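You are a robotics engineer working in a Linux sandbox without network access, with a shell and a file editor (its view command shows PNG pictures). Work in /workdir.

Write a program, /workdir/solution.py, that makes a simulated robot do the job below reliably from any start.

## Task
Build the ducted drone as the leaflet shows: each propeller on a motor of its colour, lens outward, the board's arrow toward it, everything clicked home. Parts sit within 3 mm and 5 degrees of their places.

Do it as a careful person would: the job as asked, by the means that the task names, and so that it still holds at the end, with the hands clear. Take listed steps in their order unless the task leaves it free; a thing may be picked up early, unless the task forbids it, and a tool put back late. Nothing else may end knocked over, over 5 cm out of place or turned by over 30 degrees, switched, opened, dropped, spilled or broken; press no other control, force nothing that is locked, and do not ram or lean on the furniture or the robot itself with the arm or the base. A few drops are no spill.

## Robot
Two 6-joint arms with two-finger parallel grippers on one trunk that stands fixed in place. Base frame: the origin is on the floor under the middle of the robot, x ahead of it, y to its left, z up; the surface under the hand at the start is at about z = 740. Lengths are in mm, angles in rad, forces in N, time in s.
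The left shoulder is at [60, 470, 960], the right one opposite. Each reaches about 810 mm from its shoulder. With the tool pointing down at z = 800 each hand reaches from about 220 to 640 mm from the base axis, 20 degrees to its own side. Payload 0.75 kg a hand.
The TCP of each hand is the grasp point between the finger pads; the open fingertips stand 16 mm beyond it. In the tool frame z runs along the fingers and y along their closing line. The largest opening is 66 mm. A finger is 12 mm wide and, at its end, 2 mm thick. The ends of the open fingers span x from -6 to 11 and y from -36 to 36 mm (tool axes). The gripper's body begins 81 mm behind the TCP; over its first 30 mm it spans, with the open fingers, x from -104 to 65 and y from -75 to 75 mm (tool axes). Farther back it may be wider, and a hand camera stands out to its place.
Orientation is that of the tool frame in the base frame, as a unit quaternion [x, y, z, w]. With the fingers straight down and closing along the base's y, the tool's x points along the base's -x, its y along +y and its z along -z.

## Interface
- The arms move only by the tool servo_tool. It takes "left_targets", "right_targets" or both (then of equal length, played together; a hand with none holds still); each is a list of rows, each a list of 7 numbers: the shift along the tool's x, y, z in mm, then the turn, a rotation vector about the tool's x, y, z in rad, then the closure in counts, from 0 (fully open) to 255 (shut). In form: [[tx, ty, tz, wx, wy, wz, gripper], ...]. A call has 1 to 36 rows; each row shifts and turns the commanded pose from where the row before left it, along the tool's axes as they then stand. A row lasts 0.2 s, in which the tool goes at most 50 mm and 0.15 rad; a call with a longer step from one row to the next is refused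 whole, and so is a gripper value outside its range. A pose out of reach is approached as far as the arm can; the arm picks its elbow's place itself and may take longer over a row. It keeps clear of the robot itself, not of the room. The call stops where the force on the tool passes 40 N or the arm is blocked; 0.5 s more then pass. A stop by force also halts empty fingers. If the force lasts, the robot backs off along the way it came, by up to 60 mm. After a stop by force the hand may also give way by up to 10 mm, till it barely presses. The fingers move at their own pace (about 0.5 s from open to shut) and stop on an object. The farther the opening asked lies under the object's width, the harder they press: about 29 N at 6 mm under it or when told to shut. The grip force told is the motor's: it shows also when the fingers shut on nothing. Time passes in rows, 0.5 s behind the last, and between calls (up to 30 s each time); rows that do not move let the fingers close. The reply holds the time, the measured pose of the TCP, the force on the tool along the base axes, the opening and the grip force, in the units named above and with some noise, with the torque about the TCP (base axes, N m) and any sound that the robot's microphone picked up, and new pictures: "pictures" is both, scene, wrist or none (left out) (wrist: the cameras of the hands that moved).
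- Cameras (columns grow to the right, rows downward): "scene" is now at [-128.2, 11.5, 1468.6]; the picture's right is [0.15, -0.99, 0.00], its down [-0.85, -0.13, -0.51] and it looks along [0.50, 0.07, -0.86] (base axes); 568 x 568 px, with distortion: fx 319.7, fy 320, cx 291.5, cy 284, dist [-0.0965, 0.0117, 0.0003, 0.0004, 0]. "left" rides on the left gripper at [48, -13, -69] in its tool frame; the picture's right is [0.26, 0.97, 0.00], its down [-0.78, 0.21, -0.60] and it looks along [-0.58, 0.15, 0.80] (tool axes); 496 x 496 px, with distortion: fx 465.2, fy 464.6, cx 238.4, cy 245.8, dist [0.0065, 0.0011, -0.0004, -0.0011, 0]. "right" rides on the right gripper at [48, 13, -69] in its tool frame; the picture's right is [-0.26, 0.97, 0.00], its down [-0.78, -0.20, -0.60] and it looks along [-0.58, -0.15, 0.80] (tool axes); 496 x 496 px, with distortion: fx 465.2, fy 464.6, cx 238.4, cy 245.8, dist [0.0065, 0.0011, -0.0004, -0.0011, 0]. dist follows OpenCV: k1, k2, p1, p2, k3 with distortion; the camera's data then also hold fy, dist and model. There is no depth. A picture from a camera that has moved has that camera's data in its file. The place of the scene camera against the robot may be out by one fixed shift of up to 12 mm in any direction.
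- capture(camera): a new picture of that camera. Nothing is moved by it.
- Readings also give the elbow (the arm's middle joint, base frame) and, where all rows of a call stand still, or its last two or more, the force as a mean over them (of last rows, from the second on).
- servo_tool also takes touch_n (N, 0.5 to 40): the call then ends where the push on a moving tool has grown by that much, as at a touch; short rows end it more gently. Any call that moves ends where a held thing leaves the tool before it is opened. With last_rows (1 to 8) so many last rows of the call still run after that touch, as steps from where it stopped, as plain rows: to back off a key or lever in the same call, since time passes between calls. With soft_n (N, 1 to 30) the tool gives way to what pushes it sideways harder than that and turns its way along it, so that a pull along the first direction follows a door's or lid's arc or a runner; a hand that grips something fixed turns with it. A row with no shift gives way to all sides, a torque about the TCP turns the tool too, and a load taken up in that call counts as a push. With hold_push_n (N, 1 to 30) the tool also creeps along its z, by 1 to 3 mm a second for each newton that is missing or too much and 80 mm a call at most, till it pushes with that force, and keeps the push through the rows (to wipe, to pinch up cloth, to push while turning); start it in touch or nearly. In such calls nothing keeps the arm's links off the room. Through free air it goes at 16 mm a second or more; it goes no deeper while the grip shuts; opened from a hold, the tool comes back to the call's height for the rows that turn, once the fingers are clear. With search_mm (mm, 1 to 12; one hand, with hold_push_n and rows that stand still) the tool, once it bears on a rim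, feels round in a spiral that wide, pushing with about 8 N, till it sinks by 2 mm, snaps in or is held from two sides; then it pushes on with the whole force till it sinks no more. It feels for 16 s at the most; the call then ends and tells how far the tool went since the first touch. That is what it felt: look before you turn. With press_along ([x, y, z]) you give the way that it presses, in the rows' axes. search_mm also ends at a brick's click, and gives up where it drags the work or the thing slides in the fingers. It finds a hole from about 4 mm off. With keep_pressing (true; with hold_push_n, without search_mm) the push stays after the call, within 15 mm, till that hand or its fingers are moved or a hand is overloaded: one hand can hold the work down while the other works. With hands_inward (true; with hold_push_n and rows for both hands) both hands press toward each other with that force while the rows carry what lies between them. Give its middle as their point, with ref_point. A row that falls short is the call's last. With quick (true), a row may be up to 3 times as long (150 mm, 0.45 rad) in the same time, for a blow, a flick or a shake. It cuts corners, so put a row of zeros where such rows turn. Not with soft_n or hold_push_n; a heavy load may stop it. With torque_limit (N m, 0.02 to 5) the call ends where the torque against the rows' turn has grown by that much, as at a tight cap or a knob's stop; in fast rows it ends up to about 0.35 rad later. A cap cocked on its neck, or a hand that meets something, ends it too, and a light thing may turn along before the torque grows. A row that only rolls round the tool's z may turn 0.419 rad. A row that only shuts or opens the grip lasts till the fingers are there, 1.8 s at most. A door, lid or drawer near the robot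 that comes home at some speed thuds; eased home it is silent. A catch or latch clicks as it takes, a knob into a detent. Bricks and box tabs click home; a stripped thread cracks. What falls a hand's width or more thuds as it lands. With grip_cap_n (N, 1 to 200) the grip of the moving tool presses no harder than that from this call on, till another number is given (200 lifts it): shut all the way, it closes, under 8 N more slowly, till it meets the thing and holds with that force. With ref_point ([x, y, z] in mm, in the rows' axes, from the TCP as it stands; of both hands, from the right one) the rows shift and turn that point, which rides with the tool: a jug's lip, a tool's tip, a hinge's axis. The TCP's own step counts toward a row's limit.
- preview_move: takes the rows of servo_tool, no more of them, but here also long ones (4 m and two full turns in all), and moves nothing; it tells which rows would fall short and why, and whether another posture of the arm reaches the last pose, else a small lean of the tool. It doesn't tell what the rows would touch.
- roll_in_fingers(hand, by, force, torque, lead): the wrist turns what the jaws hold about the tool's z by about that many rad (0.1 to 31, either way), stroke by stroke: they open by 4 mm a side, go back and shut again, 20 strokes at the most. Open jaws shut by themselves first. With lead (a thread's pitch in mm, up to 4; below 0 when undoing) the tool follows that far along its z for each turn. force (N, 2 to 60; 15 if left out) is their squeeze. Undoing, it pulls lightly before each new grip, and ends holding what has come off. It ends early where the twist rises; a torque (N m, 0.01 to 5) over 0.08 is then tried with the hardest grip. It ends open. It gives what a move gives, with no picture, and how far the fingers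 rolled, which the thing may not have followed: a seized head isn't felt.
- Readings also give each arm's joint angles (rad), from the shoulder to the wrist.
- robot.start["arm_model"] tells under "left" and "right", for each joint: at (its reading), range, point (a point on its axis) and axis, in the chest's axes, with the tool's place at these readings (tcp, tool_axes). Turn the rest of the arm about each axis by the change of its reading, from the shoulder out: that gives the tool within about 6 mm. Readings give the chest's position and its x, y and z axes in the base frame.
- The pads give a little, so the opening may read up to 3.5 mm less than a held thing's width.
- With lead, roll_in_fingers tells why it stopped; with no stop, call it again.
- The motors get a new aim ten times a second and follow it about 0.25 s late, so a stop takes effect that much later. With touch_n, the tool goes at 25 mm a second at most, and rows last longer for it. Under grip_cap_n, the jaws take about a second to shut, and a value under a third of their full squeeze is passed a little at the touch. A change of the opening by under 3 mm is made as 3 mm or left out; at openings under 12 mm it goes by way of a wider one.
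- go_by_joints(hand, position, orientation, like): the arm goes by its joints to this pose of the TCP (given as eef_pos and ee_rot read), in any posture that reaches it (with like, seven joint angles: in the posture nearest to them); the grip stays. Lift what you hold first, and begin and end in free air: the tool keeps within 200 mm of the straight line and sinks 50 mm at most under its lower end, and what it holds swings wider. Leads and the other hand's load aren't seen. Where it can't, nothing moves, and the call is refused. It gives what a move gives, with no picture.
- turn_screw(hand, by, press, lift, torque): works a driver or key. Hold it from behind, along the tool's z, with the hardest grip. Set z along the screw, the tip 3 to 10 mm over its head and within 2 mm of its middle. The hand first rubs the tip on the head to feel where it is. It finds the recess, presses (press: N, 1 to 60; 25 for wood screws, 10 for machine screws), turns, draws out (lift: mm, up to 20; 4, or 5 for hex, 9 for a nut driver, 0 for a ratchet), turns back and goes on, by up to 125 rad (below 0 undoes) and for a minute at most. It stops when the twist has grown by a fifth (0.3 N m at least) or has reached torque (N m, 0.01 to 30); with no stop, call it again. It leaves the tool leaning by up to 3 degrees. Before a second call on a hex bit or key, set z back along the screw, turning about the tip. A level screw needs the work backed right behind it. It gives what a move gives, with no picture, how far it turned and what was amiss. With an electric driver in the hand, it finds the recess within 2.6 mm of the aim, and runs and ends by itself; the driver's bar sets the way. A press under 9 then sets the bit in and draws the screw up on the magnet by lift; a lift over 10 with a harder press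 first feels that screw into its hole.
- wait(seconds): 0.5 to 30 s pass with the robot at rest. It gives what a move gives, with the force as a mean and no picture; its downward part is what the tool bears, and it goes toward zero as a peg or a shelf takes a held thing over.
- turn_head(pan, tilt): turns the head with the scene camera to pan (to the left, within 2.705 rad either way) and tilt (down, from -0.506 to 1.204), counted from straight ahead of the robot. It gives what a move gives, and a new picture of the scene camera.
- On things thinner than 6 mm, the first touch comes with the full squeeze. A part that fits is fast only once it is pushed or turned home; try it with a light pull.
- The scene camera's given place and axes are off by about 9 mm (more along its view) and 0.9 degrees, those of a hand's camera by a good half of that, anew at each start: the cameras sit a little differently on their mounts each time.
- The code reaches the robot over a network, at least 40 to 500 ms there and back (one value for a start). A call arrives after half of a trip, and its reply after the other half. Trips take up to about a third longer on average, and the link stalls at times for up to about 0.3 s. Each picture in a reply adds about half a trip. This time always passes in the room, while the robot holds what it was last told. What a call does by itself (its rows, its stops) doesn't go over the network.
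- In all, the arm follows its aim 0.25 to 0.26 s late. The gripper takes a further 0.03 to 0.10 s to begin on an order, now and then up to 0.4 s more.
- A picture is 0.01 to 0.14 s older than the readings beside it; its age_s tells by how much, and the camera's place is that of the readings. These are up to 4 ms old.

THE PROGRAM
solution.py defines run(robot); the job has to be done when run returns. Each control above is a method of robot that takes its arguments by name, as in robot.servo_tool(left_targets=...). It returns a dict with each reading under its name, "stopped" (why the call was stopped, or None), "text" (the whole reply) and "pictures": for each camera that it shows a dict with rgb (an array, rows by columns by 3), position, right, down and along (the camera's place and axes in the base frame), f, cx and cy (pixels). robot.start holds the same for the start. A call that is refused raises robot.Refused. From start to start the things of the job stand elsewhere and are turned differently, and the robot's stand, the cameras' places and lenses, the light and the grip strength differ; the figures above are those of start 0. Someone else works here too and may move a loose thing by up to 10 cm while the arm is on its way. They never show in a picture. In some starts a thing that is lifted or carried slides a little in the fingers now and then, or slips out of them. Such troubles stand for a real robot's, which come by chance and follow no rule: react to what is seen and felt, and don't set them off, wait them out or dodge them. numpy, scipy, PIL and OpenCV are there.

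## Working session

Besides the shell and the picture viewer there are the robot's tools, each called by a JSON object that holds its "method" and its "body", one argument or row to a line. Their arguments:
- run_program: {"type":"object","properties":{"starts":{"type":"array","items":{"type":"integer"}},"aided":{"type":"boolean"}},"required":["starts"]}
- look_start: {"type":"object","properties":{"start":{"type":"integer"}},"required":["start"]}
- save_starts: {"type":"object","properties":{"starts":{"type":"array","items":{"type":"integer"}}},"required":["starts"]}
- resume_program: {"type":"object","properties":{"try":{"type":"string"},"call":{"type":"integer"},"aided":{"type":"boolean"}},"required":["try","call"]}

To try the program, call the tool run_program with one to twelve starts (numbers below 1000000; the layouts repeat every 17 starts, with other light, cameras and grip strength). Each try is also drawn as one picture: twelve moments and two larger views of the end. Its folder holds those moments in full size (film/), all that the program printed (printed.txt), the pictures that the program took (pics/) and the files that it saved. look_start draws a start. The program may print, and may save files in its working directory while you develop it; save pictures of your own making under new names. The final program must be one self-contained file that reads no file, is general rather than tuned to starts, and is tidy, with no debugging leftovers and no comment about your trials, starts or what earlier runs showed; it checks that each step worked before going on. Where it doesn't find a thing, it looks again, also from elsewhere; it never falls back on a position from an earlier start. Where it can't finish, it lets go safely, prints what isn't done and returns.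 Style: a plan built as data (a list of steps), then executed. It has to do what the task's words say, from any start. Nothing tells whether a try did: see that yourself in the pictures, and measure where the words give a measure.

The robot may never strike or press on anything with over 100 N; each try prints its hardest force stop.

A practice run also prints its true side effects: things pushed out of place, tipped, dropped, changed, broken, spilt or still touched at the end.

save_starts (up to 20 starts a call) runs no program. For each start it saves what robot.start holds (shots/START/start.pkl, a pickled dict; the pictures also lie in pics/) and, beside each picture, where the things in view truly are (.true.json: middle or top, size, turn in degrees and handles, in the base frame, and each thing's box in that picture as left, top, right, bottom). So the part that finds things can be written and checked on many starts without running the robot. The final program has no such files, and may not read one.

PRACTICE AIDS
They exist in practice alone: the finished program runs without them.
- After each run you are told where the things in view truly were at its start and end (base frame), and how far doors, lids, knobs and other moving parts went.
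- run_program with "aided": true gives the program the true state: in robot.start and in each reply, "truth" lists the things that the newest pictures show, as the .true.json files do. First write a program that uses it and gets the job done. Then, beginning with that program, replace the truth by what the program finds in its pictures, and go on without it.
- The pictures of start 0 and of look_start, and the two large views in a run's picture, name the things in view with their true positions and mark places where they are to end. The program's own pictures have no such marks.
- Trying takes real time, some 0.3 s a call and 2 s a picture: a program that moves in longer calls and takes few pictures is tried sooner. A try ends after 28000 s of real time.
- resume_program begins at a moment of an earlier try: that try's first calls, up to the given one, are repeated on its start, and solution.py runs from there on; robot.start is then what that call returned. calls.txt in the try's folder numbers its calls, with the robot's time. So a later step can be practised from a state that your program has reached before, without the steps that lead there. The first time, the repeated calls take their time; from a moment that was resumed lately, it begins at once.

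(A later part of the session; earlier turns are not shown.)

```bash
cd /workdir && cat src/e_world.py src/f_choosing.py
```

```text
# ====================================================================== seeing
CELL = 2.5
GRID = np.stack(np.meshgrid(np.arange(150, 800, CELL), np.arange(-620, 620, CELL), indexing='ij'), -1)


def plan_view(eye, image, height):
    """A picture's map as seen from straight above at a height; NaN outside the picture."""
    points = apply(inv(eye.camera), np.dstack([GRID, np.full(GRID.shape[:2], height)]))
    pixels = np.where(points[..., 2:] > 50, eye.picture.project(points), -9).astype(np.float32)
    return cv2.remap(image.astype(np.float32), pixels[..., 0], pixels[..., 1], cv2.INTER_LINEAR, borderValue=np.nan)


def blurred(image, mm):
    return ndimage.gaussian_filter(np.nan_to_num(image), mm / CELL, truncate=2.5)


def on_level(eye, pixel, height):
    """Where the line of sight through a pixel meets a height."""
    camera = eye.camera
    ray = camera[:3, :3] @ eye.picture.rays(pixel)
    return camera[:3, 3] + ray * (height - camera[2, 3]) / ray[2]


class World:
    """All that is known of the things and of where the hands and cameras truly are."""

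    def __init__(self, robot):
        self.beliefs = beliefs = Filter()
        self.head, self.left, self.right = Head(robot, beliefs), Arm(robot, 'left', beliefs), Arm(robot, 'right', beliefs)
        self.arms, self.edge = (self.right, self.left), None
        kinds = {'parts tray': PARTS_TRAY, 'duct tray': DUCT_TRAY, 'chassis': CHASSIS, 'battery': BATTERY,
                 'flight board': BOARD, 'nose camera': CAMERA, 'canopy': CANOPY, 'antenna': ANTENNA,
                 **{f'pink propeller {n}': PROPELLERS[PINK] for n in (1, 2)},
                 **{f'green propeller {n}': PROPELLERS[GREEN] for n in (1, 2)},
                 **{f'duct {n}': DUCT for n in (1, 2, 3, 4)}}
        self.things = {name: Thing(name, kind, beliefs) for name, kind in kinds.items()}
        self.chassis, self.trays = self.things['chassis'], (self.things['parts tray'], self.things['duct tray'])

    def known(self, *but):
        return [thing for thing in self.things.values() if thing.guess is not None and thing not in but]

    def floor(self, point):
        """The height of the table or tray under a point."""
        for tray in self.trays:
            if tray.guess is not None and (np.abs(apply(inv(tray.pose), point)) < tray.mesh.points.max(0))[:2].all():
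                return TABLE + 5
        return TABLE

    def scenery(self, eye, but):
        view = inv(eye.camera)
        things = [thing for thing in self.known() + [self.left.fingers, self.right.fingers] if thing is not but]
        return Layer(eye.picture, [thing.mesh.moved(view @ thing.pose) for thing in things
                                   if in_view(apply(view, thing.middle), 1.3 * thing.kind.radius, eye.picture)])

    def compare(self, eye, thing, scenery):
        """Fit a thing to a picture near its expected pose: the fit, how odd it is, and a function to accept it."""
        view, middle, picture = inv(eye.camera), thing.middle, eye.picture
        about, expected = apply(view, middle), view @ thing.pose
        H = self.beliefs.rows(thing.slopes(middle)) - self.beliefs.rows(eye.camera_slopes(middle))
        H = np.kron(np.eye(2), view[:3, :3]) @ H
        grain = 0.07 + 0.4 * length(about) / picture.focal[0]
        slant = 1.5 * grain / min(thing.kind.radius, 60)
        noise = spread(np.degrees(slant), (grain, grain, 0.4 * slant * length(about)))
        doubt = H @ self.beliefs.P @ H.T + noise
        result = fit(thing.mesh, scenery, expected, doubt, about, first_guess(thing.mesh, scenery, expected, doubt, about))

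        def residual():
            return twist(result.pose @ inv(thing.pose) @ eye.camera, about)

        oddness = residual() @ np.linalg.solve(doubt, residual())
        DEBUG.update(thing=thing, result=result, odd=oddness, res=residual())  # dev
        return result, oddness, lambda: self.beliefs.update(H, noise, result.info, residual)

    def track(self, eye, thing, leeways=((3, 3), (9, 12))):
        """Refine a thing's pose from the newest picture, allowing for more and more of a move. True if it is seen."""
        scenery = self.scenery(eye, thing)
        if len(Outline(thing.mesh.moved(inv(eye.camera) @ thing.pose), scenery, 3.5)) < 10:
            return False
        for leeway in (None,) + tuple(leeways):
            if leeway and thing.holder:
                self.beliefs.loosen(thing.name, spread(leeway[0] * np.array([0.4, 1, 0.4]), leeway[1] * np.array([0.5, 0.1, 0.5])))
            elif leeway:
                self.beliefs.loosen(thing.name, spread((thing.kind.tilt, thing.kind.tilt, leeway[0]), (leeway[1], leeway[1], thing.kind.tilt)))
            result, oddness, accept = self.compare(eye, thing, scenery)
            report(eye, 'track')  # dev
            if result.share > 0.55 and result.hits >= 10 and oddness < 30:
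                accept()
                return True
        return False

    def spots(self, eye, thing, near):
        """Places where a thing's colour shows and nothing known explains it, the likeliest first."""
        kind, picture, height, scenery = thing.kind, eye.picture, TABLE + 15, self.scenery(eye, thing)

        def covered(materials, margin):
            return ndimage.binary_dilation(plan_view(eye, scenery.mask(materials), height) > 0, iterations=margin)

        if kind.colour in HUES:
            alike = [c for c in HUES if abs((HUES[c][0] - HUES[kind.colour][0] + 180) % 360 - 180) < 30]
            image = plan_view(eye, picture.likeness(kind.colour), height) * ~covered(alike, 3)
        else:
            shade = plan_view(eye, picture.likeness(PLAIN), height)
            light = shade > np.nanpercentile(np.r_[shade[40:200].ravel(), 0], 75) - 0.3
            shade -= blurred(shade * light, 90) / (blurred(1.0 * light, 90) + 1e-3)
            if kind.colour == WHITE:
                on_dark = ndimage.binary_erosion(covered([SLATE], 1), iterations=3) * (shade + 0.35) / 0.2
                on_table = ~covered([SLATE, BLACK], 5) * (shade > -0.45) * (np.abs(shade) - 0.03) / 0.1
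                image = np.clip(on_dark + on_table, 0, 1) * (plan_view(eye, picture.vivid, height) < 0.25)
            else:
                image = np.clip((-shade - 0.25) / 0.3, 0, 1)
        response = blurred(image, 0.6 * kind.blob) - blurred(image, 1.3 * kind.blob)
        peaks = (response == ndimage.maximum_filter(response, int(1.5 * kind.blob / CELL) | 1)) & (response > 0.012)
        promise = np.sqrt(response[peaks]) / (1 + (np.linalg.norm(GRID[peaks] - near[:2], axis=1) / 260) ** 4)
        return [np.r_[GRID[peaks][i], height] for i in np.argsort(-promise)[:6] if promise[i] > 0.1 * promise.max()]

    def guesses(self, eye, thing, scenery, spot, rests):
        """The likeliest poses of a thing at a spot of the picture, out of all turns and the given ways of lying."""
        kind, picture, view = thing.kind, eye.picture, inv(eye.camera)
        pixel, scale = picture.project(apply(view, spot)), picture.focal[0] / length(apply(view, spot))
        floor = TABLE if thing in self.trays else self.floor(spot)
        step, trials = np.clip(np.degrees(10 / (scale * kind.radius)), 6, 15), []
        for rest in rests:
            period = kind.period if rest[2, 2] > 0.9 else 360
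            for yaw in np.linspace(0, period, max(round(period / step), 1), endpoint=False):
                T = pose(rz(np.radians(yaw)) @ rest)
                anchor = apply(T, kind.anchor)
                height = floor + 0.7 * kind.stand * (floor > TABLE) + anchor[2] - apply(T, kind.mesh.points)[:, 2].min()
                T[:3, 3] = on_level(eye, pixel, height) - anchor
                shift, score = Outline(thing.mesh.moved(view @ T), scenery, 3).best_shift(scale * (0.7 * kind.blob + 4))
                T[:3, 3] = on_level(eye, pixel + shift, height) - anchor
                trials.append((score, T))
        twins = [other.middle for other in self.known(thing) if other.kind.colour == kind.colour]
        return [T for score, T in sorted(trials, key=lambda trial: -trial[0])[:5]
                if score > 0.15 and all(length(apply(T, kind.middle) - twin) > 12 for twin in twins)]

    def choose(self, eye, thing, scenery, guesses):
        """Of several poses, the one that fits best after a little shifting and turning: its fit and the pose."""
        kind, options = thing.kind, []
        for T in guesses:
            thing.put(T, kind.doubt)
            result = self.compare(eye, thing, scenery)[0]
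            found = eye.camera @ result.pose
            pixel = eye.picture.project(apply(result.pose, kind.middle))
            T = flat(degrees=np.degrees(rotvec(found[:3, :3] @ T[:3, :3].T)[2])) @ T
            T[:3, 3] += on_level(eye, pixel, thing.middle[2]) - apply(T, kind.middle)
            options.append((result, T))
            report(eye, '  option')  # dev
        return max(options, key=lambda option: option[0].merit)

    def search(self, eye, thing, spots):
        """Look for a thing at these spots of the newest picture. True if it is found."""
        thing.guess = thing.holder = None
        kind, scenery, options = thing.kind, self.scenery(eye, thing), []
        for rests, spot in itertools.product((kind.rests[:1], kind.rests[1:]), spots):
            guesses = self.guesses(eye, thing, scenery, spot, rests)
            if guesses:
                result, T = self.choose(eye, thing, scenery, guesses)
                size = kind.radius * eye.picture.focal[0] / length(apply(result.pose, kind.middle))
                if result.share > 0.65 and result.hits > 0.5 * size:
                    options.append((result.merit, T))
                    if result.share > 0.85:
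                        break
        if options:
            thing.put(max(options, key=lambda option: option[0])[1], kind.doubt)
            self.tell_turn(eye, thing)
            if self.track(eye, thing, ()):
                return True
        thing.guess = None
        return False

    def tell_turn(self, eye, thing):
        """Make sure that a thing which looks much the same from several sides is not taken for turned."""
        if thing.kind.mistaken:
            scenery, merits, guess = self.scenery(eye, thing), [], thing.guess
            turned = [guess @ flat(degrees=degrees) for degrees in (0,) + thing.kind.mistaken]
            for thing.guess in turned:
                merits.append(self.compare(eye, thing, scenery)[0].merit)
            thing.guess = turned[np.argmax(merits)]
            note('   turn', thing.name, np.round(merits))  # dev

    def measure_edge(self):
        """Find the table's near edge in the scene picture, as x = edge[0] * y + edge[1]."""
        shade = plan_view(self.head, self.head.picture.likeness(PLAIN), TABLE)
        light = ndimage.binary_opening(shade > np.nanpercentile(shade[40:200, 100:-100], 75) - 0.45, np.ones((3, 9)))
        y, x = GRID[0, 120:-120:8, 1], GRID[light.argmax(0), 0, 0][120:-120:8] - CELL / 2
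        slope = np.median((x[12:] - x[:-12]) / (y[12:] - y[:-12]))
        self.edge = slope, np.median(x - slope * y)


def in_view(point, radius, picture):
    """Whether a ball, given in the camera's frame, reaches into the picture."""
    return bool((np.abs(point[:2]) - 1.4 * radius < point[2] * picture.size / picture.focal * 0.55).all())


# ====================================================================== choosing grasps and places
Transfer = namedtuple('Transfer', 'cost arm grasp target')
NO_TRANSFER = Transfer(np.inf, None, None, None)


def room(tip, grasp, gap, points):
    """Roughly how far the nearest of these points is from the hand, leaving out what lies between the pads."""
    x, y, z = apply(inv(tip), points).T
    y, back = np.abs(y), -z
    finger = np.max([x - 5 - 0.2 * back, 0.94 * (-x - 5 - 0.36 * back), 0.91 * (y - gap / 2 - 1.7 - 0.45 * back), z], axis=0)
    finger = np.where(y < grasp.width / 2 + 2, np.maximum(finger, 58 - back), finger)
    camera = np.max([x - 64, -x - 34, y - 75, 66 - back], axis=0)
    body = np.max([x - 64, -x - 107, y - 75, 97 - back], axis=0)
    return min(finger.min(initial=99), min(camera.min(initial=99), body.min(initial=99)) / 2.5)


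def hand_cloud(gap):
    """Points all over a hand, in its own frame."""
    return join([fingers_shape(gap), box(20, 22, -100, -68, PLAIN).at(44), box(85, 75, -160, -97, PLAIN).at(-22)]).cloud()


def crowding(tip, grasp, gap, points):
    """The cost of a hand being close to the table or to these points."""
    table = apply(tip, [(64, 0, -66), (64, 75, -97), (64, -75, -97), (-107, 75, -97), (-107, -75, -97)])[:, 2].min() - TABLE
    free = min(room(tip, grasp, gap, points[np.abs(points - tip[:3, 3]).max(1) < 170]), table / 3)
    return np.inf if free < -0.5 else 3 * max(4 - free, 0) ** 2


def tips_of(grasps):
    return np.array([grasp.tip for grasp in grasps])


def effort(arm, poses, grasps):
    """The cost of each grasp of a part at each of these poses, for the arm alone."""
    tips = np.array(poses)[:, None] @ tips_of(grasps)
    steep = np.clip(0.7 + tips[..., 2, 2], 0, None)
    return np.where(steep > 0, np.inf, arm.strain(tips) + 0.3 * arm.strain(raised(tips, 60)))


def grasp_costs(grasps):
    return np.array([grasp.cost for grasp in grasps])


def release_gap(grasp):
    return min(grasp.width + 11, 66)


class Chooser:
    """Chooses grasps, hands and places from what the world knows."""

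    def __init__(self, world):
        self.world = world

    def obstacles(self, *but):
        return np.vstack([apply(thing.pose, thing.cloud) for thing in self.world.known(*but) if thing.holder is None])

    def transfer(self, thing, grasps, targets, extra=0.0, arms=None):
        """The best hand, grasp and target for taking a thing from where it is to one of these poses."""
        points, best, arms = self.obstacles(thing), NO_TRANSFER, arms or self.world.arms
        here = np.vstack([points, apply(thing.pose, thing.cloud)]) if thing.kind is CHASSIS else points
        costs = np.array([effort(arm, [thing.pose], grasps) + effort(arm, targets, grasps) for arm in arms])
        costs += grasp_costs(grasps) + np.reshape(extra, (-1, 1))
        at_pick = {}
        for a, t, g in np.transpose(np.unravel_index(np.argsort(costs, axis=None)[:3000], costs.shape)):
            cost, grasp = costs[a, t, g], grasps[g]
            if cost >= best.cost:
                break
            if g not in at_pick:
                at_pick[g] = crowding(thing.pose @ grasp.tip, grasp, grasp.gap, here)
            if cost + at_pick[g] < best.cost:
                cost += at_pick[g] + crowding(targets[t] @ grasp.tip, grasp, release_gap(grasp), points)
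                if cost < best.cost:
                    best = Transfer(cost, arms[a], grasp, targets[t])
        return best

    def free_map(self, things):
        """For each cell of the plan view, the distance to the nearest of these things or to the table's edge."""
        taken = GRID[..., 0] < self.world.edge[0] * GRID[..., 1] + self.world.edge[1] - 12
        for thing in things:
            points = thing.cloud[thing.cloud[:, 2] > 6] if thing in self.world.trays else thing.cloud
            taken[cells(apply(thing.pose, points))] = True
        return ndimage.distance_transform_edt(~taken) * CELL

    def rest_places(self, thing, avoid=()):
        """Poses in which a thing could be put down clear of everything, and the cost of each."""
        world, kind = self.world, thing.kind
        free = self.free_map(world.known(thing))
        for point in avoid:
            free = np.minimum(free, np.linalg.norm(GRID - point[:2], axis=2) - 45)
        far = max(apply(tray.pose, tray.cloud)[:, 0].max() for tray in world.trays)
        spots, free = GRID[::8, ::8].reshape(-1, 2), free[::8, ::8].ravel() - kind.radius
        costs = np.linalg.norm(spots - thing.middle[:2], axis=1) / 30 + np.clip(30 - free, 0, None)
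        costs += np.min([np.abs(np.linalg.norm(spots - arm.shoulder[:2], axis=1) - 440) for arm in world.arms], axis=0) / 10
        costs[(free < 6) | (spots[:, 0] > far) | (spots[:, 0] < world.edge[1] + kind.radius + 25)] = np.inf
        lying = max(kind.rests, key=lambda rest: rest[2] @ thing.pose[2, :3])
        level = pose(rot(np.cross(thing.pose[:3, :3] @ lying[2], UP)) @ thing.pose[:3, :3])
        if kind is ANTENNA and abs(thing.pose[2, 2]) < 0.7:
            level = pose(rot(np.cross(thing.pose[:3, 2], UP) * -thing.pose[2, 2]) @ thing.pose[:3, :3])
        level[:3, 3] = -apply(level, kind.middle) * (1, 1, 0) - apply(level, kind.mesh.points)[:, 2].min() * UP
        chosen = [i for i in np.argsort(costs)[:60] if costs[i] < np.inf]
        poses = [flat(*spots[i], world.floor(np.r_[spots[i], TABLE]), yaw) @ level for i in chosen for yaw in range(0, 360, 30)]
        return poses, np.repeat(costs[chosen], 12)

    def detour(self, thing, seats):
        """The best way to put a thing down where a hand can take it on to one of its seats."""
        poses, costs = self.rest_places(thing)
        grasps = thing.kind.grasps
        onward = [(effort(arm, poses, grasps) + effort(arm, seats, grasps).min(0) + grasp_costs(grasps)).min(1)
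                  for arm in self.world.arms]
        return self.transfer(thing, thing.kind.holds, poses, costs + np.min(onward, axis=0)) if poses else NO_TRANSFER

    def awkwardness(self, poses):
        """How hard the drone would be to build with the chassis at each of these poses."""
        right, left = self.world.arms

        def stretch(arm, point):
            out = np.linalg.norm((poses @ np.r_[point, 0, 1])[:, :2] - arm.shoulder[:2], axis=1)
            return np.clip(out - 560, 0, None) / 20 + np.clip(out - 640, 0, None) ** 2 / 100

        cost = stretch(left, (TAIL, 0)) * 2 + sum(stretch(right, motor) + 0.7 * stretch(left, motor) for motor in MOTORS)
        for kind, seat in (BOARD, flat(z=DECK)), (CAMERA, flat(NOSE, z=DECK)), (CANOPY, flat(z=DECK)), (BATTERY, flat(z=23)):
            cost += np.minimum((effort(right, poses @ seat, kind.grasps) + grasp_costs(kind.grasps)).min(1), 80)
        return cost

    def workplace(self):
        """Where to slide the chassis: the transfer, how much easier it makes the work, and what lies in the way."""
        world, chassis = self.world, self.world.chassis
        (x, y), yaw = chassis.middle[:2], heading(chassis.pose[:3, 0])
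        goals = np.array(list(itertools.product(np.arange(280, 480, 10), np.arange(-150, 150, 10), yaw + np.arange(-45, 46, 15))))
        loose = [thing for thing in world.known(chassis, *world.trays) if thing.seat is None]
        steps = np.linspace(0, 1, 15)[:, None, None] * (goals - (x, y, yaw)) + (x, y, yaw)
        turned = np.exp(1j * np.radians(steps[..., 2:])) * np.array([a + 1j * b for a, b in [*MOTORS, (35, 0), (-35, 0)]])
        discs = np.stack([steps[..., :1] + turned.real, steps[..., 1:2] + turned.imag], -1)

        def clearance(things):
            free = self.free_map(things)[cells(discs)].min(2) - 43
            return np.minimum(free[-1], (free + np.maximum(8 - free[0], 0) * np.linspace(1, 0, 15)[:, None]).min(0))

        free, blocked = clearance(world.trays), [(thing, clearance([thing]) < 5) for thing in loose if length(thing.middle - chassis.middle) < 400]
        usable = np.nonzero(free > 5)[0]
        poses = np.array([flat(a, b, TABLE, turn) for a, b, turn in goals[usable]] + [chassis.pose])
        costs = self.awkwardness(poses)
        extra = (np.clip(18 - free, 0, None) * 0.6 + np.abs(goals[:, 2] - yaw) / 15 + sum(15 * hit for _, hit in blocked))[usable]
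        best = np.argsort(costs[:-1] + extra)[:40]
        if not len(best):
            return NO_TRANSFER, 0.0, [], []
        transfer = self.transfer(chassis, CHASSIS.grasps, poses[best], 2 * (costs[best] + extra[best]))
        if transfer.arm is None:
            return transfer, 0.0, [], []
        i = best[np.argmin(np.abs(poses[best] - transfer.target).sum((1, 2)))]
        swept = discs[:, usable[i]].reshape(-1, 2)
        note('workplace', describe(transfer.target), transfer.arm.side, 'cost %.0f from %.0f free %.0f' % (costs[i], costs[-1], free[usable[i]]))  # dev
        return transfer, costs[-1] - costs[i], [thing for thing, hit in blocked if hit[usable[i]]], swept

    def viewpoint(self, arm, point, distance):
        """A pose in which the hand's camera has a point in the middle of its picture, or None."""
        offset = arm.mount[:3, 3] + distance * arm.mount[:3, 2]
        leans, tips = [], []
        for yaw, lean in itertools.product(range(0, 360, 15), (-12, 0, 12, 24)):
            tip = pointing_down(point, yaw, lean) @ flat(*-offset)
            leans.append(abs(lean + 6) / 3)
            tips.append(raised(tip, max(TABLE + 85 - tip[2, 3], 0)))
        costs = arm.strain(np.array(tips)) + leans + 3 * np.abs(arm.solve(np.array(tips))[:, 5])
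        return tips[np.nanargmin(costs)] if np.isfinite(costs).any() else None


def cells(points):
    """The indices in the plan view of these points."""
    index = np.clip(np.round((points[..., :2] - GRID[0, 0]) / CELL).astype(int), 0, np.array(GRID.shape[:2]) - 1)
    return index[..., 0], index[..., 1]
```

```bash
cd /workdir && cat build.py devtail.py replay.py m_survey.py plan_test.py lay.py off.py; cat old/s1.py; ls runs
```

```text
"""build.py [dev main file]: joins src/*.py into solution.py; with no argument it is the final form."""
import glob,sys,re
def source(): return ''.join(open(f).read() for f in sorted(glob.glob('/workdir/src/*.py')))
def final(): return ''.join(l for l in source().splitlines(True) if not l.rstrip().endswith('# dev')).rstrip('\n')+'\n'
def dev(main=None): return source()+'\n'+open('/workdir/devtail.py').read()+(open(main).read() if main else '')
if __name__=='__main__':
    a=sys.argv[1:]
    open('/workdir/solution.py','w').write(final() if not a else dev(None if a[0]=='dev' else a[0]))
    compile(open('/workdir/solution.py').read(),'solution.py','exec')
# ---------------------------------------------------------------- development only
import pickle, time, sys, traceback, base64, zlib
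np.set_printoptions(precision=2, suppress=True, linewidth=200)
DEBUG = {}; NOTES = []; DRAW = []; CALLS = []; OPT = dict(draw=False, echo=False, base=0)
def note(*a):
    s = '%3d ' % (len(CALLS) + OPT['base']) + ' '.join(('%.2f' % x if isinstance(x, float) else str(x)) for x in a); NOTES.append(s)
    if OPT['echo']: print(s)
def describe(T):
    return '(%.1f %.1f %.1f) yaw %.1f tilt %.1f' % (*T[:3, 3], heading(T[:3, 0] if abs(T[2, 2]) > 0.7 else T[:3, 2]), np.degrees(np.arccos(np.clip(T[2, 2], -1, 1))))
def report(eye, tag, *more):
    t, r = DEBUG['thing'], DEBUG['result']
    note('  ', tag, getattr(eye, 'side', 'head'), t.name, 'share %.2f hits %d odd %.1f blur %.0f/%d' % (r.share, r.hits, DEBUG['odd'], DEBUG.pop('blur', 0), DEBUG.pop('trials', 0)), DEBUG['res'] * (57.3, 57.3, 57.3, 1, 1, 1), describe(eye.camera @ r.pose), *more)
    if OPT['draw'] and 'outline' in DEBUG: DRAW.append((len(CALLS) + OPT['base'], t.name, tag, DEBUG['outline'], DEBUG['offset'], r.share))
class Logged:
    def __init__(s, robot): s.robot, s.start, s.Refused = robot, robot.start, robot.Refused
    def __getattr__(s, name):
        def call(**kw):
            try: rep = getattr(s.robot, name)(**kw)
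            except s.Refused as e:
                note('REFUSED', name, str(e)[:200]); CALLS.append((name, kw, str(e))); raise
            d = dict(rep); d['pictures'] = {n: {k: v for k, v in p.items() if k != 'rgb'} for n, p in rep.get('pictures', {}).items()}
            CALLS.append((name, kw, d))
            odd = [l for l in rep['text'].splitlines() if not l.startswith(('time', 'left', 'right', 'chest', 'head', 'stops so far', 'truth', 'taken'))]
            if odd: note('TEXT', ' | '.join(odd)[:300])
            return rep
        return call
def save_log(robot):
    if type(robot).__name__ == 'Replay': return
    open('notes.txt', 'w').write('\n'.join(NOTES) + '\n')
    pickle.dump(dict(start=robot.start, calls=CALLS), open('log.pkl', 'wb'))
import glob,pickle,sys,types,cv2,numpy as np,build
def module(main=None):
    m=types.ModuleType('sol'); sys.modules['sol']=m; open('/tmp/sol_dev.py','w').write(build.dev(main)); exec(compile(build.dev(main),'/tmp/sol_dev.py','exec'),m.__dict__); return m
def folder(name): 
    f=glob.glob('runs/%s*'%name); assert len(f)==1,f; return f[0]
class Done(BaseException): pass
class Replay:
    replay=True
    class Refused(Exception): pass
    def __init__(s,name,stop=None):
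        s.dir=folder(name); D=pickle.load(open(s.dir+'/log.pkl','rb')); s.start,s.calls,s.i,s.stop=D['start'],D['calls'],0,stop
        files=sorted(f for f in glob.glob(s.dir+'/pics/*.png')); n=sum(len(c[2]['pictures']) for c in s.calls if isinstance(c[2],dict)); s.files={}; it=iter(files[len(files)-n:])
        for i,c in enumerate(s.calls):
            if isinstance(c[2],dict):
                for k in sorted(c[2]['pictures']): s.files[i,k]=next(it); assert k in s.files[i,k]
    def reply(s,i):
        rep=s.calls[i][2]
        if isinstance(rep,str): raise s.Refused(rep)
        return dict(rep,pictures={k:dict(p,rgb=cv2.imread(s.files[i,k])[:,:,::-1].copy()) for k,p in rep['pictures'].items()})
    def __getattr__(s,name):
        def call(**kw):
            if s.i>=len(s.calls) or s.i==s.stop: raise Done()
            n,k,rep=s.calls[s.i]
            if n!=name or set(k)!=set(kw) or k.get('pictures')!=kw.get('pictures'): print('replay diverges at call',s.i+1,n,name); raise Done()
            s.i+=1; return s.reply(s.i-1)
        return call
def drawn(entries,scale=2,crop=True):
    out=[]
    for n,name,tag,o,off,share in entries:
        p=o.picture; c=(o.pixels.min(0)+o.pixels.max(0))/2; h=int(np.clip(np.ptp(o.pixels,axis=0).max()*0.62+8,30,p.size[0]//2)) if crop else p.size[0]//2
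        x0,y0=np.clip((c-h).astype(int),0,p.size-2*h); k=600/(2*h)
        img=cv2.resize(np.clip(255*(p.rgb[y0:y0+2*h,x0:x0+2*h]/255)**0.75,0,255).astype(np.uint8),(600,600),interpolation=cv2.INTER_CUBIC)
        P=lambda q: tuple(np.round(((q-(x0,y0)+0.5)*k-0.5)*16).astype(int))
        for q,nr,f in zip(o.pixels,o.normals,off):
            if np.isfinite(f): cv2.line(img,P(q),P(q+f*nr),(255,255,0),1,cv2.LINE_AA,4)
            cv2.circle(img,P(q),24,(0,255,255) if np.isfinite(f) else (255,0,0),-1,cv2.LINE_AA,4)
        cv2.putText(img,'%d %s %.2f'%(n,name,share),(4,24),0,0.9,(255,255,0),2); out.append(img)
    return out
def sheet(ims,cols=4,size=380,labels=None,out='v/m.png'):
    import dev; dev.sheet(ims,out,cols,size,labels)
def run(robot):
    r = Logged(robot)
    try:
        w = World(r)
        for arm, s in ((w.left, 1), (w.right, -1)): arm.jump(pointing_down((290, 500 * s, 990), 0, 0))
        w.head.look(0.0, 0.95)
        for arm, s in ((w.left, 1), (w.right, -1)):
            arm.move(pointing_down((300, 170 * s, 930), -45 * s, 0), look=True, still=1)
            if robot.start['time'] >= 0:
                for g in (40, 20, 0, 66): arm.set_gap(gap=g, look=True)
            arm.move(pointing_down((300, 300 * s, 980), 0, -10), look=True, still=1)
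            arm.move(pointing_down((470, 280 * s, 960), 0, 0), look=True, still=1)
            arm.move(pointing_down((290, 500 * s, 990), 0, 0))
    except Exception: traceback.print_exc()
    save_log(robot)
import replay,pickle,numpy as np,lay,time,sys
S=replay.module()
EDGE={0:235,1:223,2:233,3:277,4:253,5:246,6:230,7:273,8:219,9:257,10:217,11:278,12:244,13:241,14:237,15:247,16:217}
def world(s):
    class R: start=pickle.load(open(f'shots/{s}/start.pkl','rb'))
    w=S.World(R); T=lay.truth(s); w.edge=(0,EDGE[s])
    if not any(u['name']=='duct tray' for u in T): T.append(dict(name='duct tray',centre=list(np.mean([u['centre'] for u in T if u['name']=='duct'],0)),yaw=-92,foot_top_z=[740]))
    for t in w.things.values():
        key=t.name.rstrip(' 1234'); u=[u for u in T if u['name'].endswith(key)][0]; T.remove(u)
        P=S.flat(*u['centre'][:2],u['foot_top_z'][0],u['yaw']-(0 if 'prop' in key else 90))
        if key=='antenna': P=S.flat(*u['centre'],u['yaw']-90)@S.pose(S.ry(np.radians(85 if u['tilt']==90 else u['tilt'])))@S.flat(z=-27.5)
        if key=='nose camera': P=P@S.flat(-4)
        t.put(P,t.kind.doubt)
    return w
def lean(tr,P): return np.degrees(np.arccos(-(P@tr.grasp.tip)[2,2]))
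if __name__=='__main__':
  for s in range(17):
    w=world(s); c=S.Chooser(w); t0=time.time(); tr,gain,block,swept=c.workplace(); print(s,S.NOTES[-1][14:],'lean %.0f'%lean(tr,tr.target),[b.name for b in block],'%.1fs'%(time.time()-t0))
    w.chassis.put(tr.target,S.spread(1,1)); C=tr.target; o=[]
    for b in block:
        poses,costs=c.rest_places(b,swept); t2=c.transfer(b,b.kind.holds,poses,costs); o.append('clear %.0f'%t2.cost); b.put(t2.target,S.spread(1,1))
    mot=list(S.MOTORS)
    for n,seats in [('flight board',[S.flat(z=4)]),('nose camera',[S.flat(57,0,4)]),('canopy',[S.flat(0,0,4,d) for d in (0,180)]),('antenna',[S.flat(-56,0,4)])]+[(n,[S.flat(*m,16.7,d) for d in range(0,180,15)]) for n,m in zip(('pink propeller 1','green propeller 1','green propeller 2','pink propeller 2'),mot)]+[('duct %d'%(i+1),[S.flat(*m,4,d) for d in range(0,360,15)]) for i,m in enumerate(mot)]+[('battery',[S.flat(0,0,23,d) for d in (0,180)])]:
        t=w.things[n]; seats=[C@x for x in seats]
        if n=='antenna':
            t2=c.transfer(t,t.kind.holds,[S.raised(t.pose,60)]); o.append('ant %.0f/%.0f'%(t2.cost,lean(t2,t.pose) if t2.arm else -1)); t.put(seats[0],S.spread(1,1)); continue
        tr=c.transfer(t,t.kind.grasps,seats); x=''
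        if tr.cost>50:
            d=c.detour(t,seats); x='[%.0f>%.0f/%.0f]'%(tr.cost,d.cost,lean(d,t.pose) if d.arm else -1)
            if d.arm: t.put(d.target,S.spread(1,1)); tr=c.transfer(t,t.kind.grasps,seats)
        o.append(n[:3]+x+(' %s%.0f/%.0f'%(tr.arm.side[0],tr.cost,lean(tr,tr.target)) if tr.arm else ' NONE')); t.put(tr.target if tr.arm else seats[0],S.spread(1,1))
    print('    ',' | '.join(o),'%.1fs'%(time.time()-t0))
import json,glob,numpy as np
def truth(s):
    d={}
    for f in sorted(glob.glob(f'shots/{s}/pics/*.true.json')):
        for t in json.load(open(f))['things']: d[(t['name'],tuple(t['centre']))]=t
    return list(d.values())
if __name__=='__main__':
  for s in range(17):
    o=[]
    for n in ('chassis','parts tray','duct tray','nose camera','canopy','battery','antenna'):
        t=[t for t in truth(s) if n in t['name']]
        if not t: o.append(n+'?'); continue
        t=t[0]; c=t['centre']; r=np.hypot(c[0]-60,c[1]+470); az=np.degrees(np.arctan2(c[1]+470,c[0]-60))
        o.append('%s %d,%d y%d'%(n[:3],c[0],c[1],(t['yaw']-90+180)%360-180)+('' if 'tray' in n else ' r%d/%d'%(r,(t['yaw']-90-az+180)%360-180))+(' z%d t%d'%(t['foot_top_z'][0],t['tilt']) if n=='antenna' else ''))
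    print(s,' | '.join(o))
import replay,pickle,glob,numpy as np,cam,lay,time
S=replay.module()
def setup(s):
    class R: start=pickle.load(open(f'shots/{s}/start.pkl','rb'))
    w=S.World(R); F=sorted(glob.glob(f'runs/007_start{s}/pics/*.png'))[3:]
    w.head.picture=S.Picture(cam.load(F[0])); w.beliefs.reset('head',S.spread(0.8,10))
    return w,F
def show(w,f,gap=66):
    arm=w.left if 'left' in f else w.right; p=S.Picture(cam.load(f),arm.picture.white); arm.picture=p; q=arm.q
    arm.q=arm.inverse(p.pose@S.inv(arm.mount)@S.inv(arm.TIP)); keep=np.exp(-S.length(arm.q-q)/0.7-0.003); w.beliefs.loosen(arm.side+' drift',(1-keep**2)*arm.DRIFT,keep)
    arm.fingers.mesh=S.fingers_shape(gap); return arm
def err(s,t):
    key=t.name.rstrip(' 1234'); T=[u for u in lay.truth(s) if u['name'].endswith(key)]
    if not T: return 'no truth'
    c=S.apply(t.pose,t.kind.middle); u=min(T,key=lambda u:np.linalg.norm(c-u['centre'])); P=t.pose
    yaw=S.heading(P[:3,0] if abs(P[2,2])>.7 else P[:3,2]); per=t.kind.period or 1
    dy=(yaw-(u['yaw']-(0 if 'prop' in key else 90))+per/2)%per-per/2
    return '%s %s %.0f'%(t.name,np.round(c-u['centre']).astype(int),dy)
from off import *
import sys
S.OPT['draw']=True
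for s in map(int,sys.argv[1:]):
    w,F=setup(s); t0=time.time(); o=[]; H=w.head
    for n in ('parts tray','duct tray','chassis','duct 1','duct 2','duct 3','duct 4'):
        t=w.things[n]; ok=w.search(H,t); o.append(err(s,t)+' %.2f'%S.DEBUG['result'].share if ok else n+' MISSING')
    w.measure_edge(); print(s,'%.1fs'%(time.time()-t0),' | '.join(o),np.array(w.edge))
    o=[]
    for n in ('battery','flight board','nose camera','canopy','antenna','pink propeller 1','green propeller 1'):
        t=w.things[n]; sp=w.spots(H,t); T=[u['centre'][:2] for u in lay.truth(s) if u['name'].endswith(n.rstrip(' 1'))]
        o.append(n[:6]+' '+''.join('X' if min(np.linalg.norm(p[:2]-c) for c in T)<40 else '.' for p in sp))
    print('   ',' | '.join(o))
002_start9
003_start9
004_start9
005_start1
006_start12
006_start4
007_start1
007_start10
007_start13
007_start15
007_start16
007_start3
007_start4
007_start8
```

```bash
cd /workdir && python lay.py && cat shots/0/pics/*scene*.true.json | head -c 3500; ls runs/007_start1 runs/007_start1/pics; cat runs/004_start9/calls.txt | head; cat dev.py | head -60
```

```text
0 cha 485,48 y179 r670/128 | par 442,-203 y-180 | duc 441,332 y163 | nos 442,-207 y-180 r463/145 | can 519,-172 y-2 r547/-34 | bat 552,-238 y106 r543/80 | ant 295,-133 y-13 r410/-68 z744 t90
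1 cha 432,104 y178 r684/120 | par 403,-163 y172 | duc 392,363 y178 | nos 410,-188 y38 r449/0 | can 481,-162 y-96 r521/-132 | bat 499,-244 y-2 r493/-29 | ant 388,-32 y11 r547/-42 z738 t90
2 cha 426,55 y-171 r639/133 | par 396,-221 y177 | duc 392,355 y175 | nos 454,-275 y95 r439/68 | can 498,-164 y135 r534/100 | bat 571,-285 y-145 r543/-164 | ant 348,-90 y-177 r476/130 z738 t90
3 cha 553,49 y-69 r715/-115 | par 493,-218 y-169 | duc 489,347 y175 | nos 527,-118 y17 r584/-20 | can 566,-155 y-169 r596/159 | bat 612,-266 y145 r588/124 | ant 469,-111 y-39 r544/-80 z740 t102
4 cha 519,-21 y-64 r642/-108 | par 437,-291 y179 | duc 437,257 y-179 | nos 478,-295 y-121 r453/-143 | can 641,-245 y97 r623/75 | bat 529,-275 y-91 r507/-113 | ant 382,-411 y-162 r327/-172 z739 t99
5 cha 510,-33 y117 r627/72 | par 453,-349 y179 | duc 449,247 y175 | nos 476,-346 y-169 r434/174 | can 538,-303 y179 r506/159 | bat 562,-366 y49 r512/37 | ant 278,-259 y96 r303/51 z738 t90
6 cha 479,36 y-88 r656/-138 | par 435,-251 y-178 | duct tray? | nos 457,-274 y90 r442/63 | can 518,-201 y-178 r531/151 | bat 548,-273 y-55 r526/-76 | ant 289,-329 y91 r268/59 z745 t90
7 cha 537,36 y90 r695/43 | par 487,-226 y175 | duc 505,312 y178 | nos 486,-230 y175 r488/145 | can 574,-150 y0 r605/-31 | bat 671,-134 y-105 r697/-133 | ant 482,-92 y-171 r566/147 z738 t90
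8 cha 516,8 y-107 r660/-153 | par 450,-262 y-180 | duc 443,303 y-176 | nos 295,-353 y9 r262/-17 | can 666,-198 y61 r664/36 | bat 522,-317 y-158 r486/-176 | ant 363,-388 y176 r313/160 z738 t90
9 cha 502,79 y-178 r704/130 | par 450,-212 y-168 | duc 440,351 y169 | nos 501,-230 y-63 r502/-91 | can 500,-132 y-78 r554/-115 | bat 612,-80 y-107 r675/-142 | ant 523,-281 y-89 r500/-111 z745 t90
10 cha 467,13 y177 r631/127 | par 400,-262 y-180 | duc 401,302 y-180 | nos 432,-345 y165 r392/146 | can 484,-214 y-180 r495/148 | bat 590,-171 y-58 r608/-87 | ant 309,-148 y-94 r407/-146 z739 t99
11 cha 568,27 y-172 r710/143 | par 494,-274 y178 | duc 488,310 y174 | nos 495,-300 y35 r467/13 | can 599,-211 y1 r597/-24 | bat 588,-303 y-109 r553/-126 | ant 429,-139 y-173 r495/145 z738 t90
12 cha 499,-38 y90 r615/45 | par 450,-312 y-180 | duc 440,241 y-165 | nos 502,-310 y-159 r470/-178 | can 537,-245 y-13 r527/-38 | bat 660,-268 y-105 r633/-123 | ant 512,-437 y173 r453/168 z738 t90
13 cha 532,47 y-74 r700/-121 | par 450,-212 y-180 | duc 440,338 y-177 | nos 468,-219 y160 r479/128 | can 534,-164 y-180 r564/147 | bat 713,-215 y-74 r701/-95 | ant 293,-111 y85 r427/27 z738 t90
14 cha 481,-9 y171 r624/123 | par 450,-262 y-180 | duc 448,272 y-177 | nos 282,-270 y126 r298/83 | can 541,-290 y-127 r513/-147 | bat 711,-299 y21 r673/6 | ant 474,-387 y159 r422/147 z740 t90
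15 cha 516,13 y73 r664/26 | par 444,-260 y-178 | duct tray? | nos 444,-264 y-178 r435/153 | can 651,-228 y103 r638/80 | bat 528,-263 y39 r511/15 | ant 454,-302 y-79 r428/-102 z745 t90
16 cha 455,94 y172 r688/117 | par 400,-162 y-180 | duc 393,358 y-178 | nos 241,-288 y-83 r256/-128 | can 484,-114 y-180 r553/139 | bat 609,-136 y-98 r642/-129 | ant 455,-158 y-137 r503/-175 z745 t90
{"time_s": 0.0, "things": [{"name": "ducted drone chassis", "centre": [485.0, 48.0, 753.0], "size": [213.0, 180.0, 26.0], "yaw": -91.0, "tilt": 0, "foot_top_z": [740.0, 766.0], "box": [269, 205, 345, 258]}, {"name": "flight board", "centre": [445.0, -141.0, 756.0], "size": [29.0, 29.0, 7.0], "yaw": -90.0, "tilt": 0, "foot_top_z": [753.0, 760.0], "box": [368, 241, 378, 251]}, {"name": "duct", "centre": [401.0, 406.0, 757.0], "size": [86.0, 86.0, 24.0], "yaw": -107.0, "tilt": 0, "foot_top_z": [745.0, 769.0], "box": [165, 222, 196, 251]}, {"name": "small green propeller", "centre": [330.0, -151.0, 758.0], "size": [75.0, 13.0, 9.0], "yaw": -90.0, "tilt": 0, "foot_top_z": [753.0, 762.0], "box": [362, 278, 391, 285]}, {"name": "duct", "centre": [514.0, 371.0, 757.0], "size": [86.0, 86.0, 24.0], "yaw": -107.0, "tilt": 0, "foot_top_z": [745.0, 769.0], "box": [188, 195, 219, 222]}, {"name": "small pink propeller", "centre": [378.0, -151.0, 758.0], "size": [75.0, 13.0, 9.0], "yaw": -90.0, "tilt": 0, "foot_top_z": [753.0, 762.0], "box": [363, 263, 391, 268]}, {"name": "duct", "centre": [367.0, 293.0, 757.0], "size": [86.0, 86.0, 24.0], "yaw": -107.0, "tilt": 0, "foot_top_z": [745.0, 769.0], "box": [199, 235, 232, 265]}, {"name": "small pink propeller", "centre": [330.0, -255.0, 758.0], "size": [75.0, 13.0, 9.0], "yaw": -90.0, "tilt": 0, "foot_top_z": [753.0, 762.0], "box": [402, 283, 430, 289]}, {"name": "duct",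 "centre": [480.0, 259.0, 757.0], "size": [86.0, 86.0, 24.0], "yaw": -107.0, "tilt": 0, "foot_top_z": [745.0, 769.0], "box": [221, 208, 251, 235]}, {"name": "small green propeller", "centre": [378.0, -255.0, 758.0], "size": [75.0, 13.0, 9.0], "yaw": -90.0, "tilt": 0, "foot_top_z": [753.0, 762.0], "box": [401, 268, 429, 274]}, {"name": "nose camera", "centre": [442.0, -207.0, 758.0], "size": [22.0, 28.0, 26.0], "yaw": -90.0, "tilt": 0, "foot_top_z": [745.0, 771.0], "box": [392, 243, 401, 255]}, {"name": "tail antenna", "centre": [295.0, -133.0, 753.0], "size": [16.0, 16.0, 55.0], "yaw": 77.0, "tilt": 90, "foot_top_z": [744.0, 763.0], "box": [365, 283, 375, 303]}, {"name": "canopy", "centre": [519.0, -172.0, 758.0], "size": [38.0, 76.0, 26.0], "yaw": 88.0, "tilt": 0, "foot_top_z": [745.0, 771.0], "box": [376, 216, 392, 241]}, {"name": "clip-in battery", "centre": [552.0, -238.0, 757.0], "size": [30.0, 58.0, 24.0], "yaw": -164.0, "tilt": 0, "foot_top_z": [745.0, 769.0], "box": [394, 214, 418, 229]}, {"name": "small parts tray", "centre": [442.0, -203.0, 749.0], "size": [220.0, 290.0, 18.0], "yaw": -90.0, "tilt": 0, "foot_top_z": [740.0, 758.0], "box": [353, 209, 438, 303]}, {"name": "duct tray", "centre": [441.0, 332.0, 745.0], "size": [250.0, 250.0, 11.0], "yaw": -107.0, "tilt": 0, "foot_top_z": [740.0, 751.0], "box": [151, 190, 266, 279]}]}runs/007_start1:
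calls.txt
film
film.png
pics
printed.txt
solution.py

runs/007_start1/pics:
000_left.json
000_left.png
000_right.json
000_right.png
000_scene.json
000_scene.png
003_scene.json
003_scene.png
004_left.json
004_left.png
005_left.json
005_left.png
007_left.json
007_left.png
008_left.json
008_left.png
009_left.json
009_left.png
011_left.json
011_left.png
012_left.json
012_left.png
015_right.json
015_right.png
017_right.json
017_right.png
018_right.json
018_right.png
019_right.json
019_right.png
021_right.json
021_right.png
022_right.json
022_right.png
023_right.json
023_right.png
1 1.1 s go_by_joints
2 1.8 s servo_tool
3 2.6 s servo_tool
4 3.4 s servo_tool
5 4.2 s servo_tool
6 5.1 s servo_tool
7 6.0 s servo_tool
8 6.8 s servo_tool
9 7.5 s servo_tool
10 8.3 s servo_tool
import glob, pickle, numpy as np, cv2
from kin import *
def loadlog(n):
    return pickle.load(open(glob.glob('runs/%03d_*/log.pkl'%n)[0],'rb'))
def sheet(ims, out='v/m.png', cols=3, size=496, labels=None):
    o=[]
    for i,im in enumerate(ims):
        im=cv2.resize(np.ascontiguousarray(im[:,:,::-1]),(size,int(size*im.shape[0]/im.shape[1])),interpolation=cv2.INTER_CUBIC if size>im.shape[1] else cv2.INTER_AREA)
        if labels is not None: cv2.putText(im,str(labels[i]),(4,16),0,0.5,(0,255,255),1,cv2.LINE_AA)
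        o.append(im)
    while len(o)%cols: o.append(np.zeros_like(o[0]))
    cv2.imwrite(out,np.vstack([np.hstack(o[i:i+cols]) for i in range(0,len(o),cols)]))
def pic(e): return e['rep']['cams'][e['side']]
```

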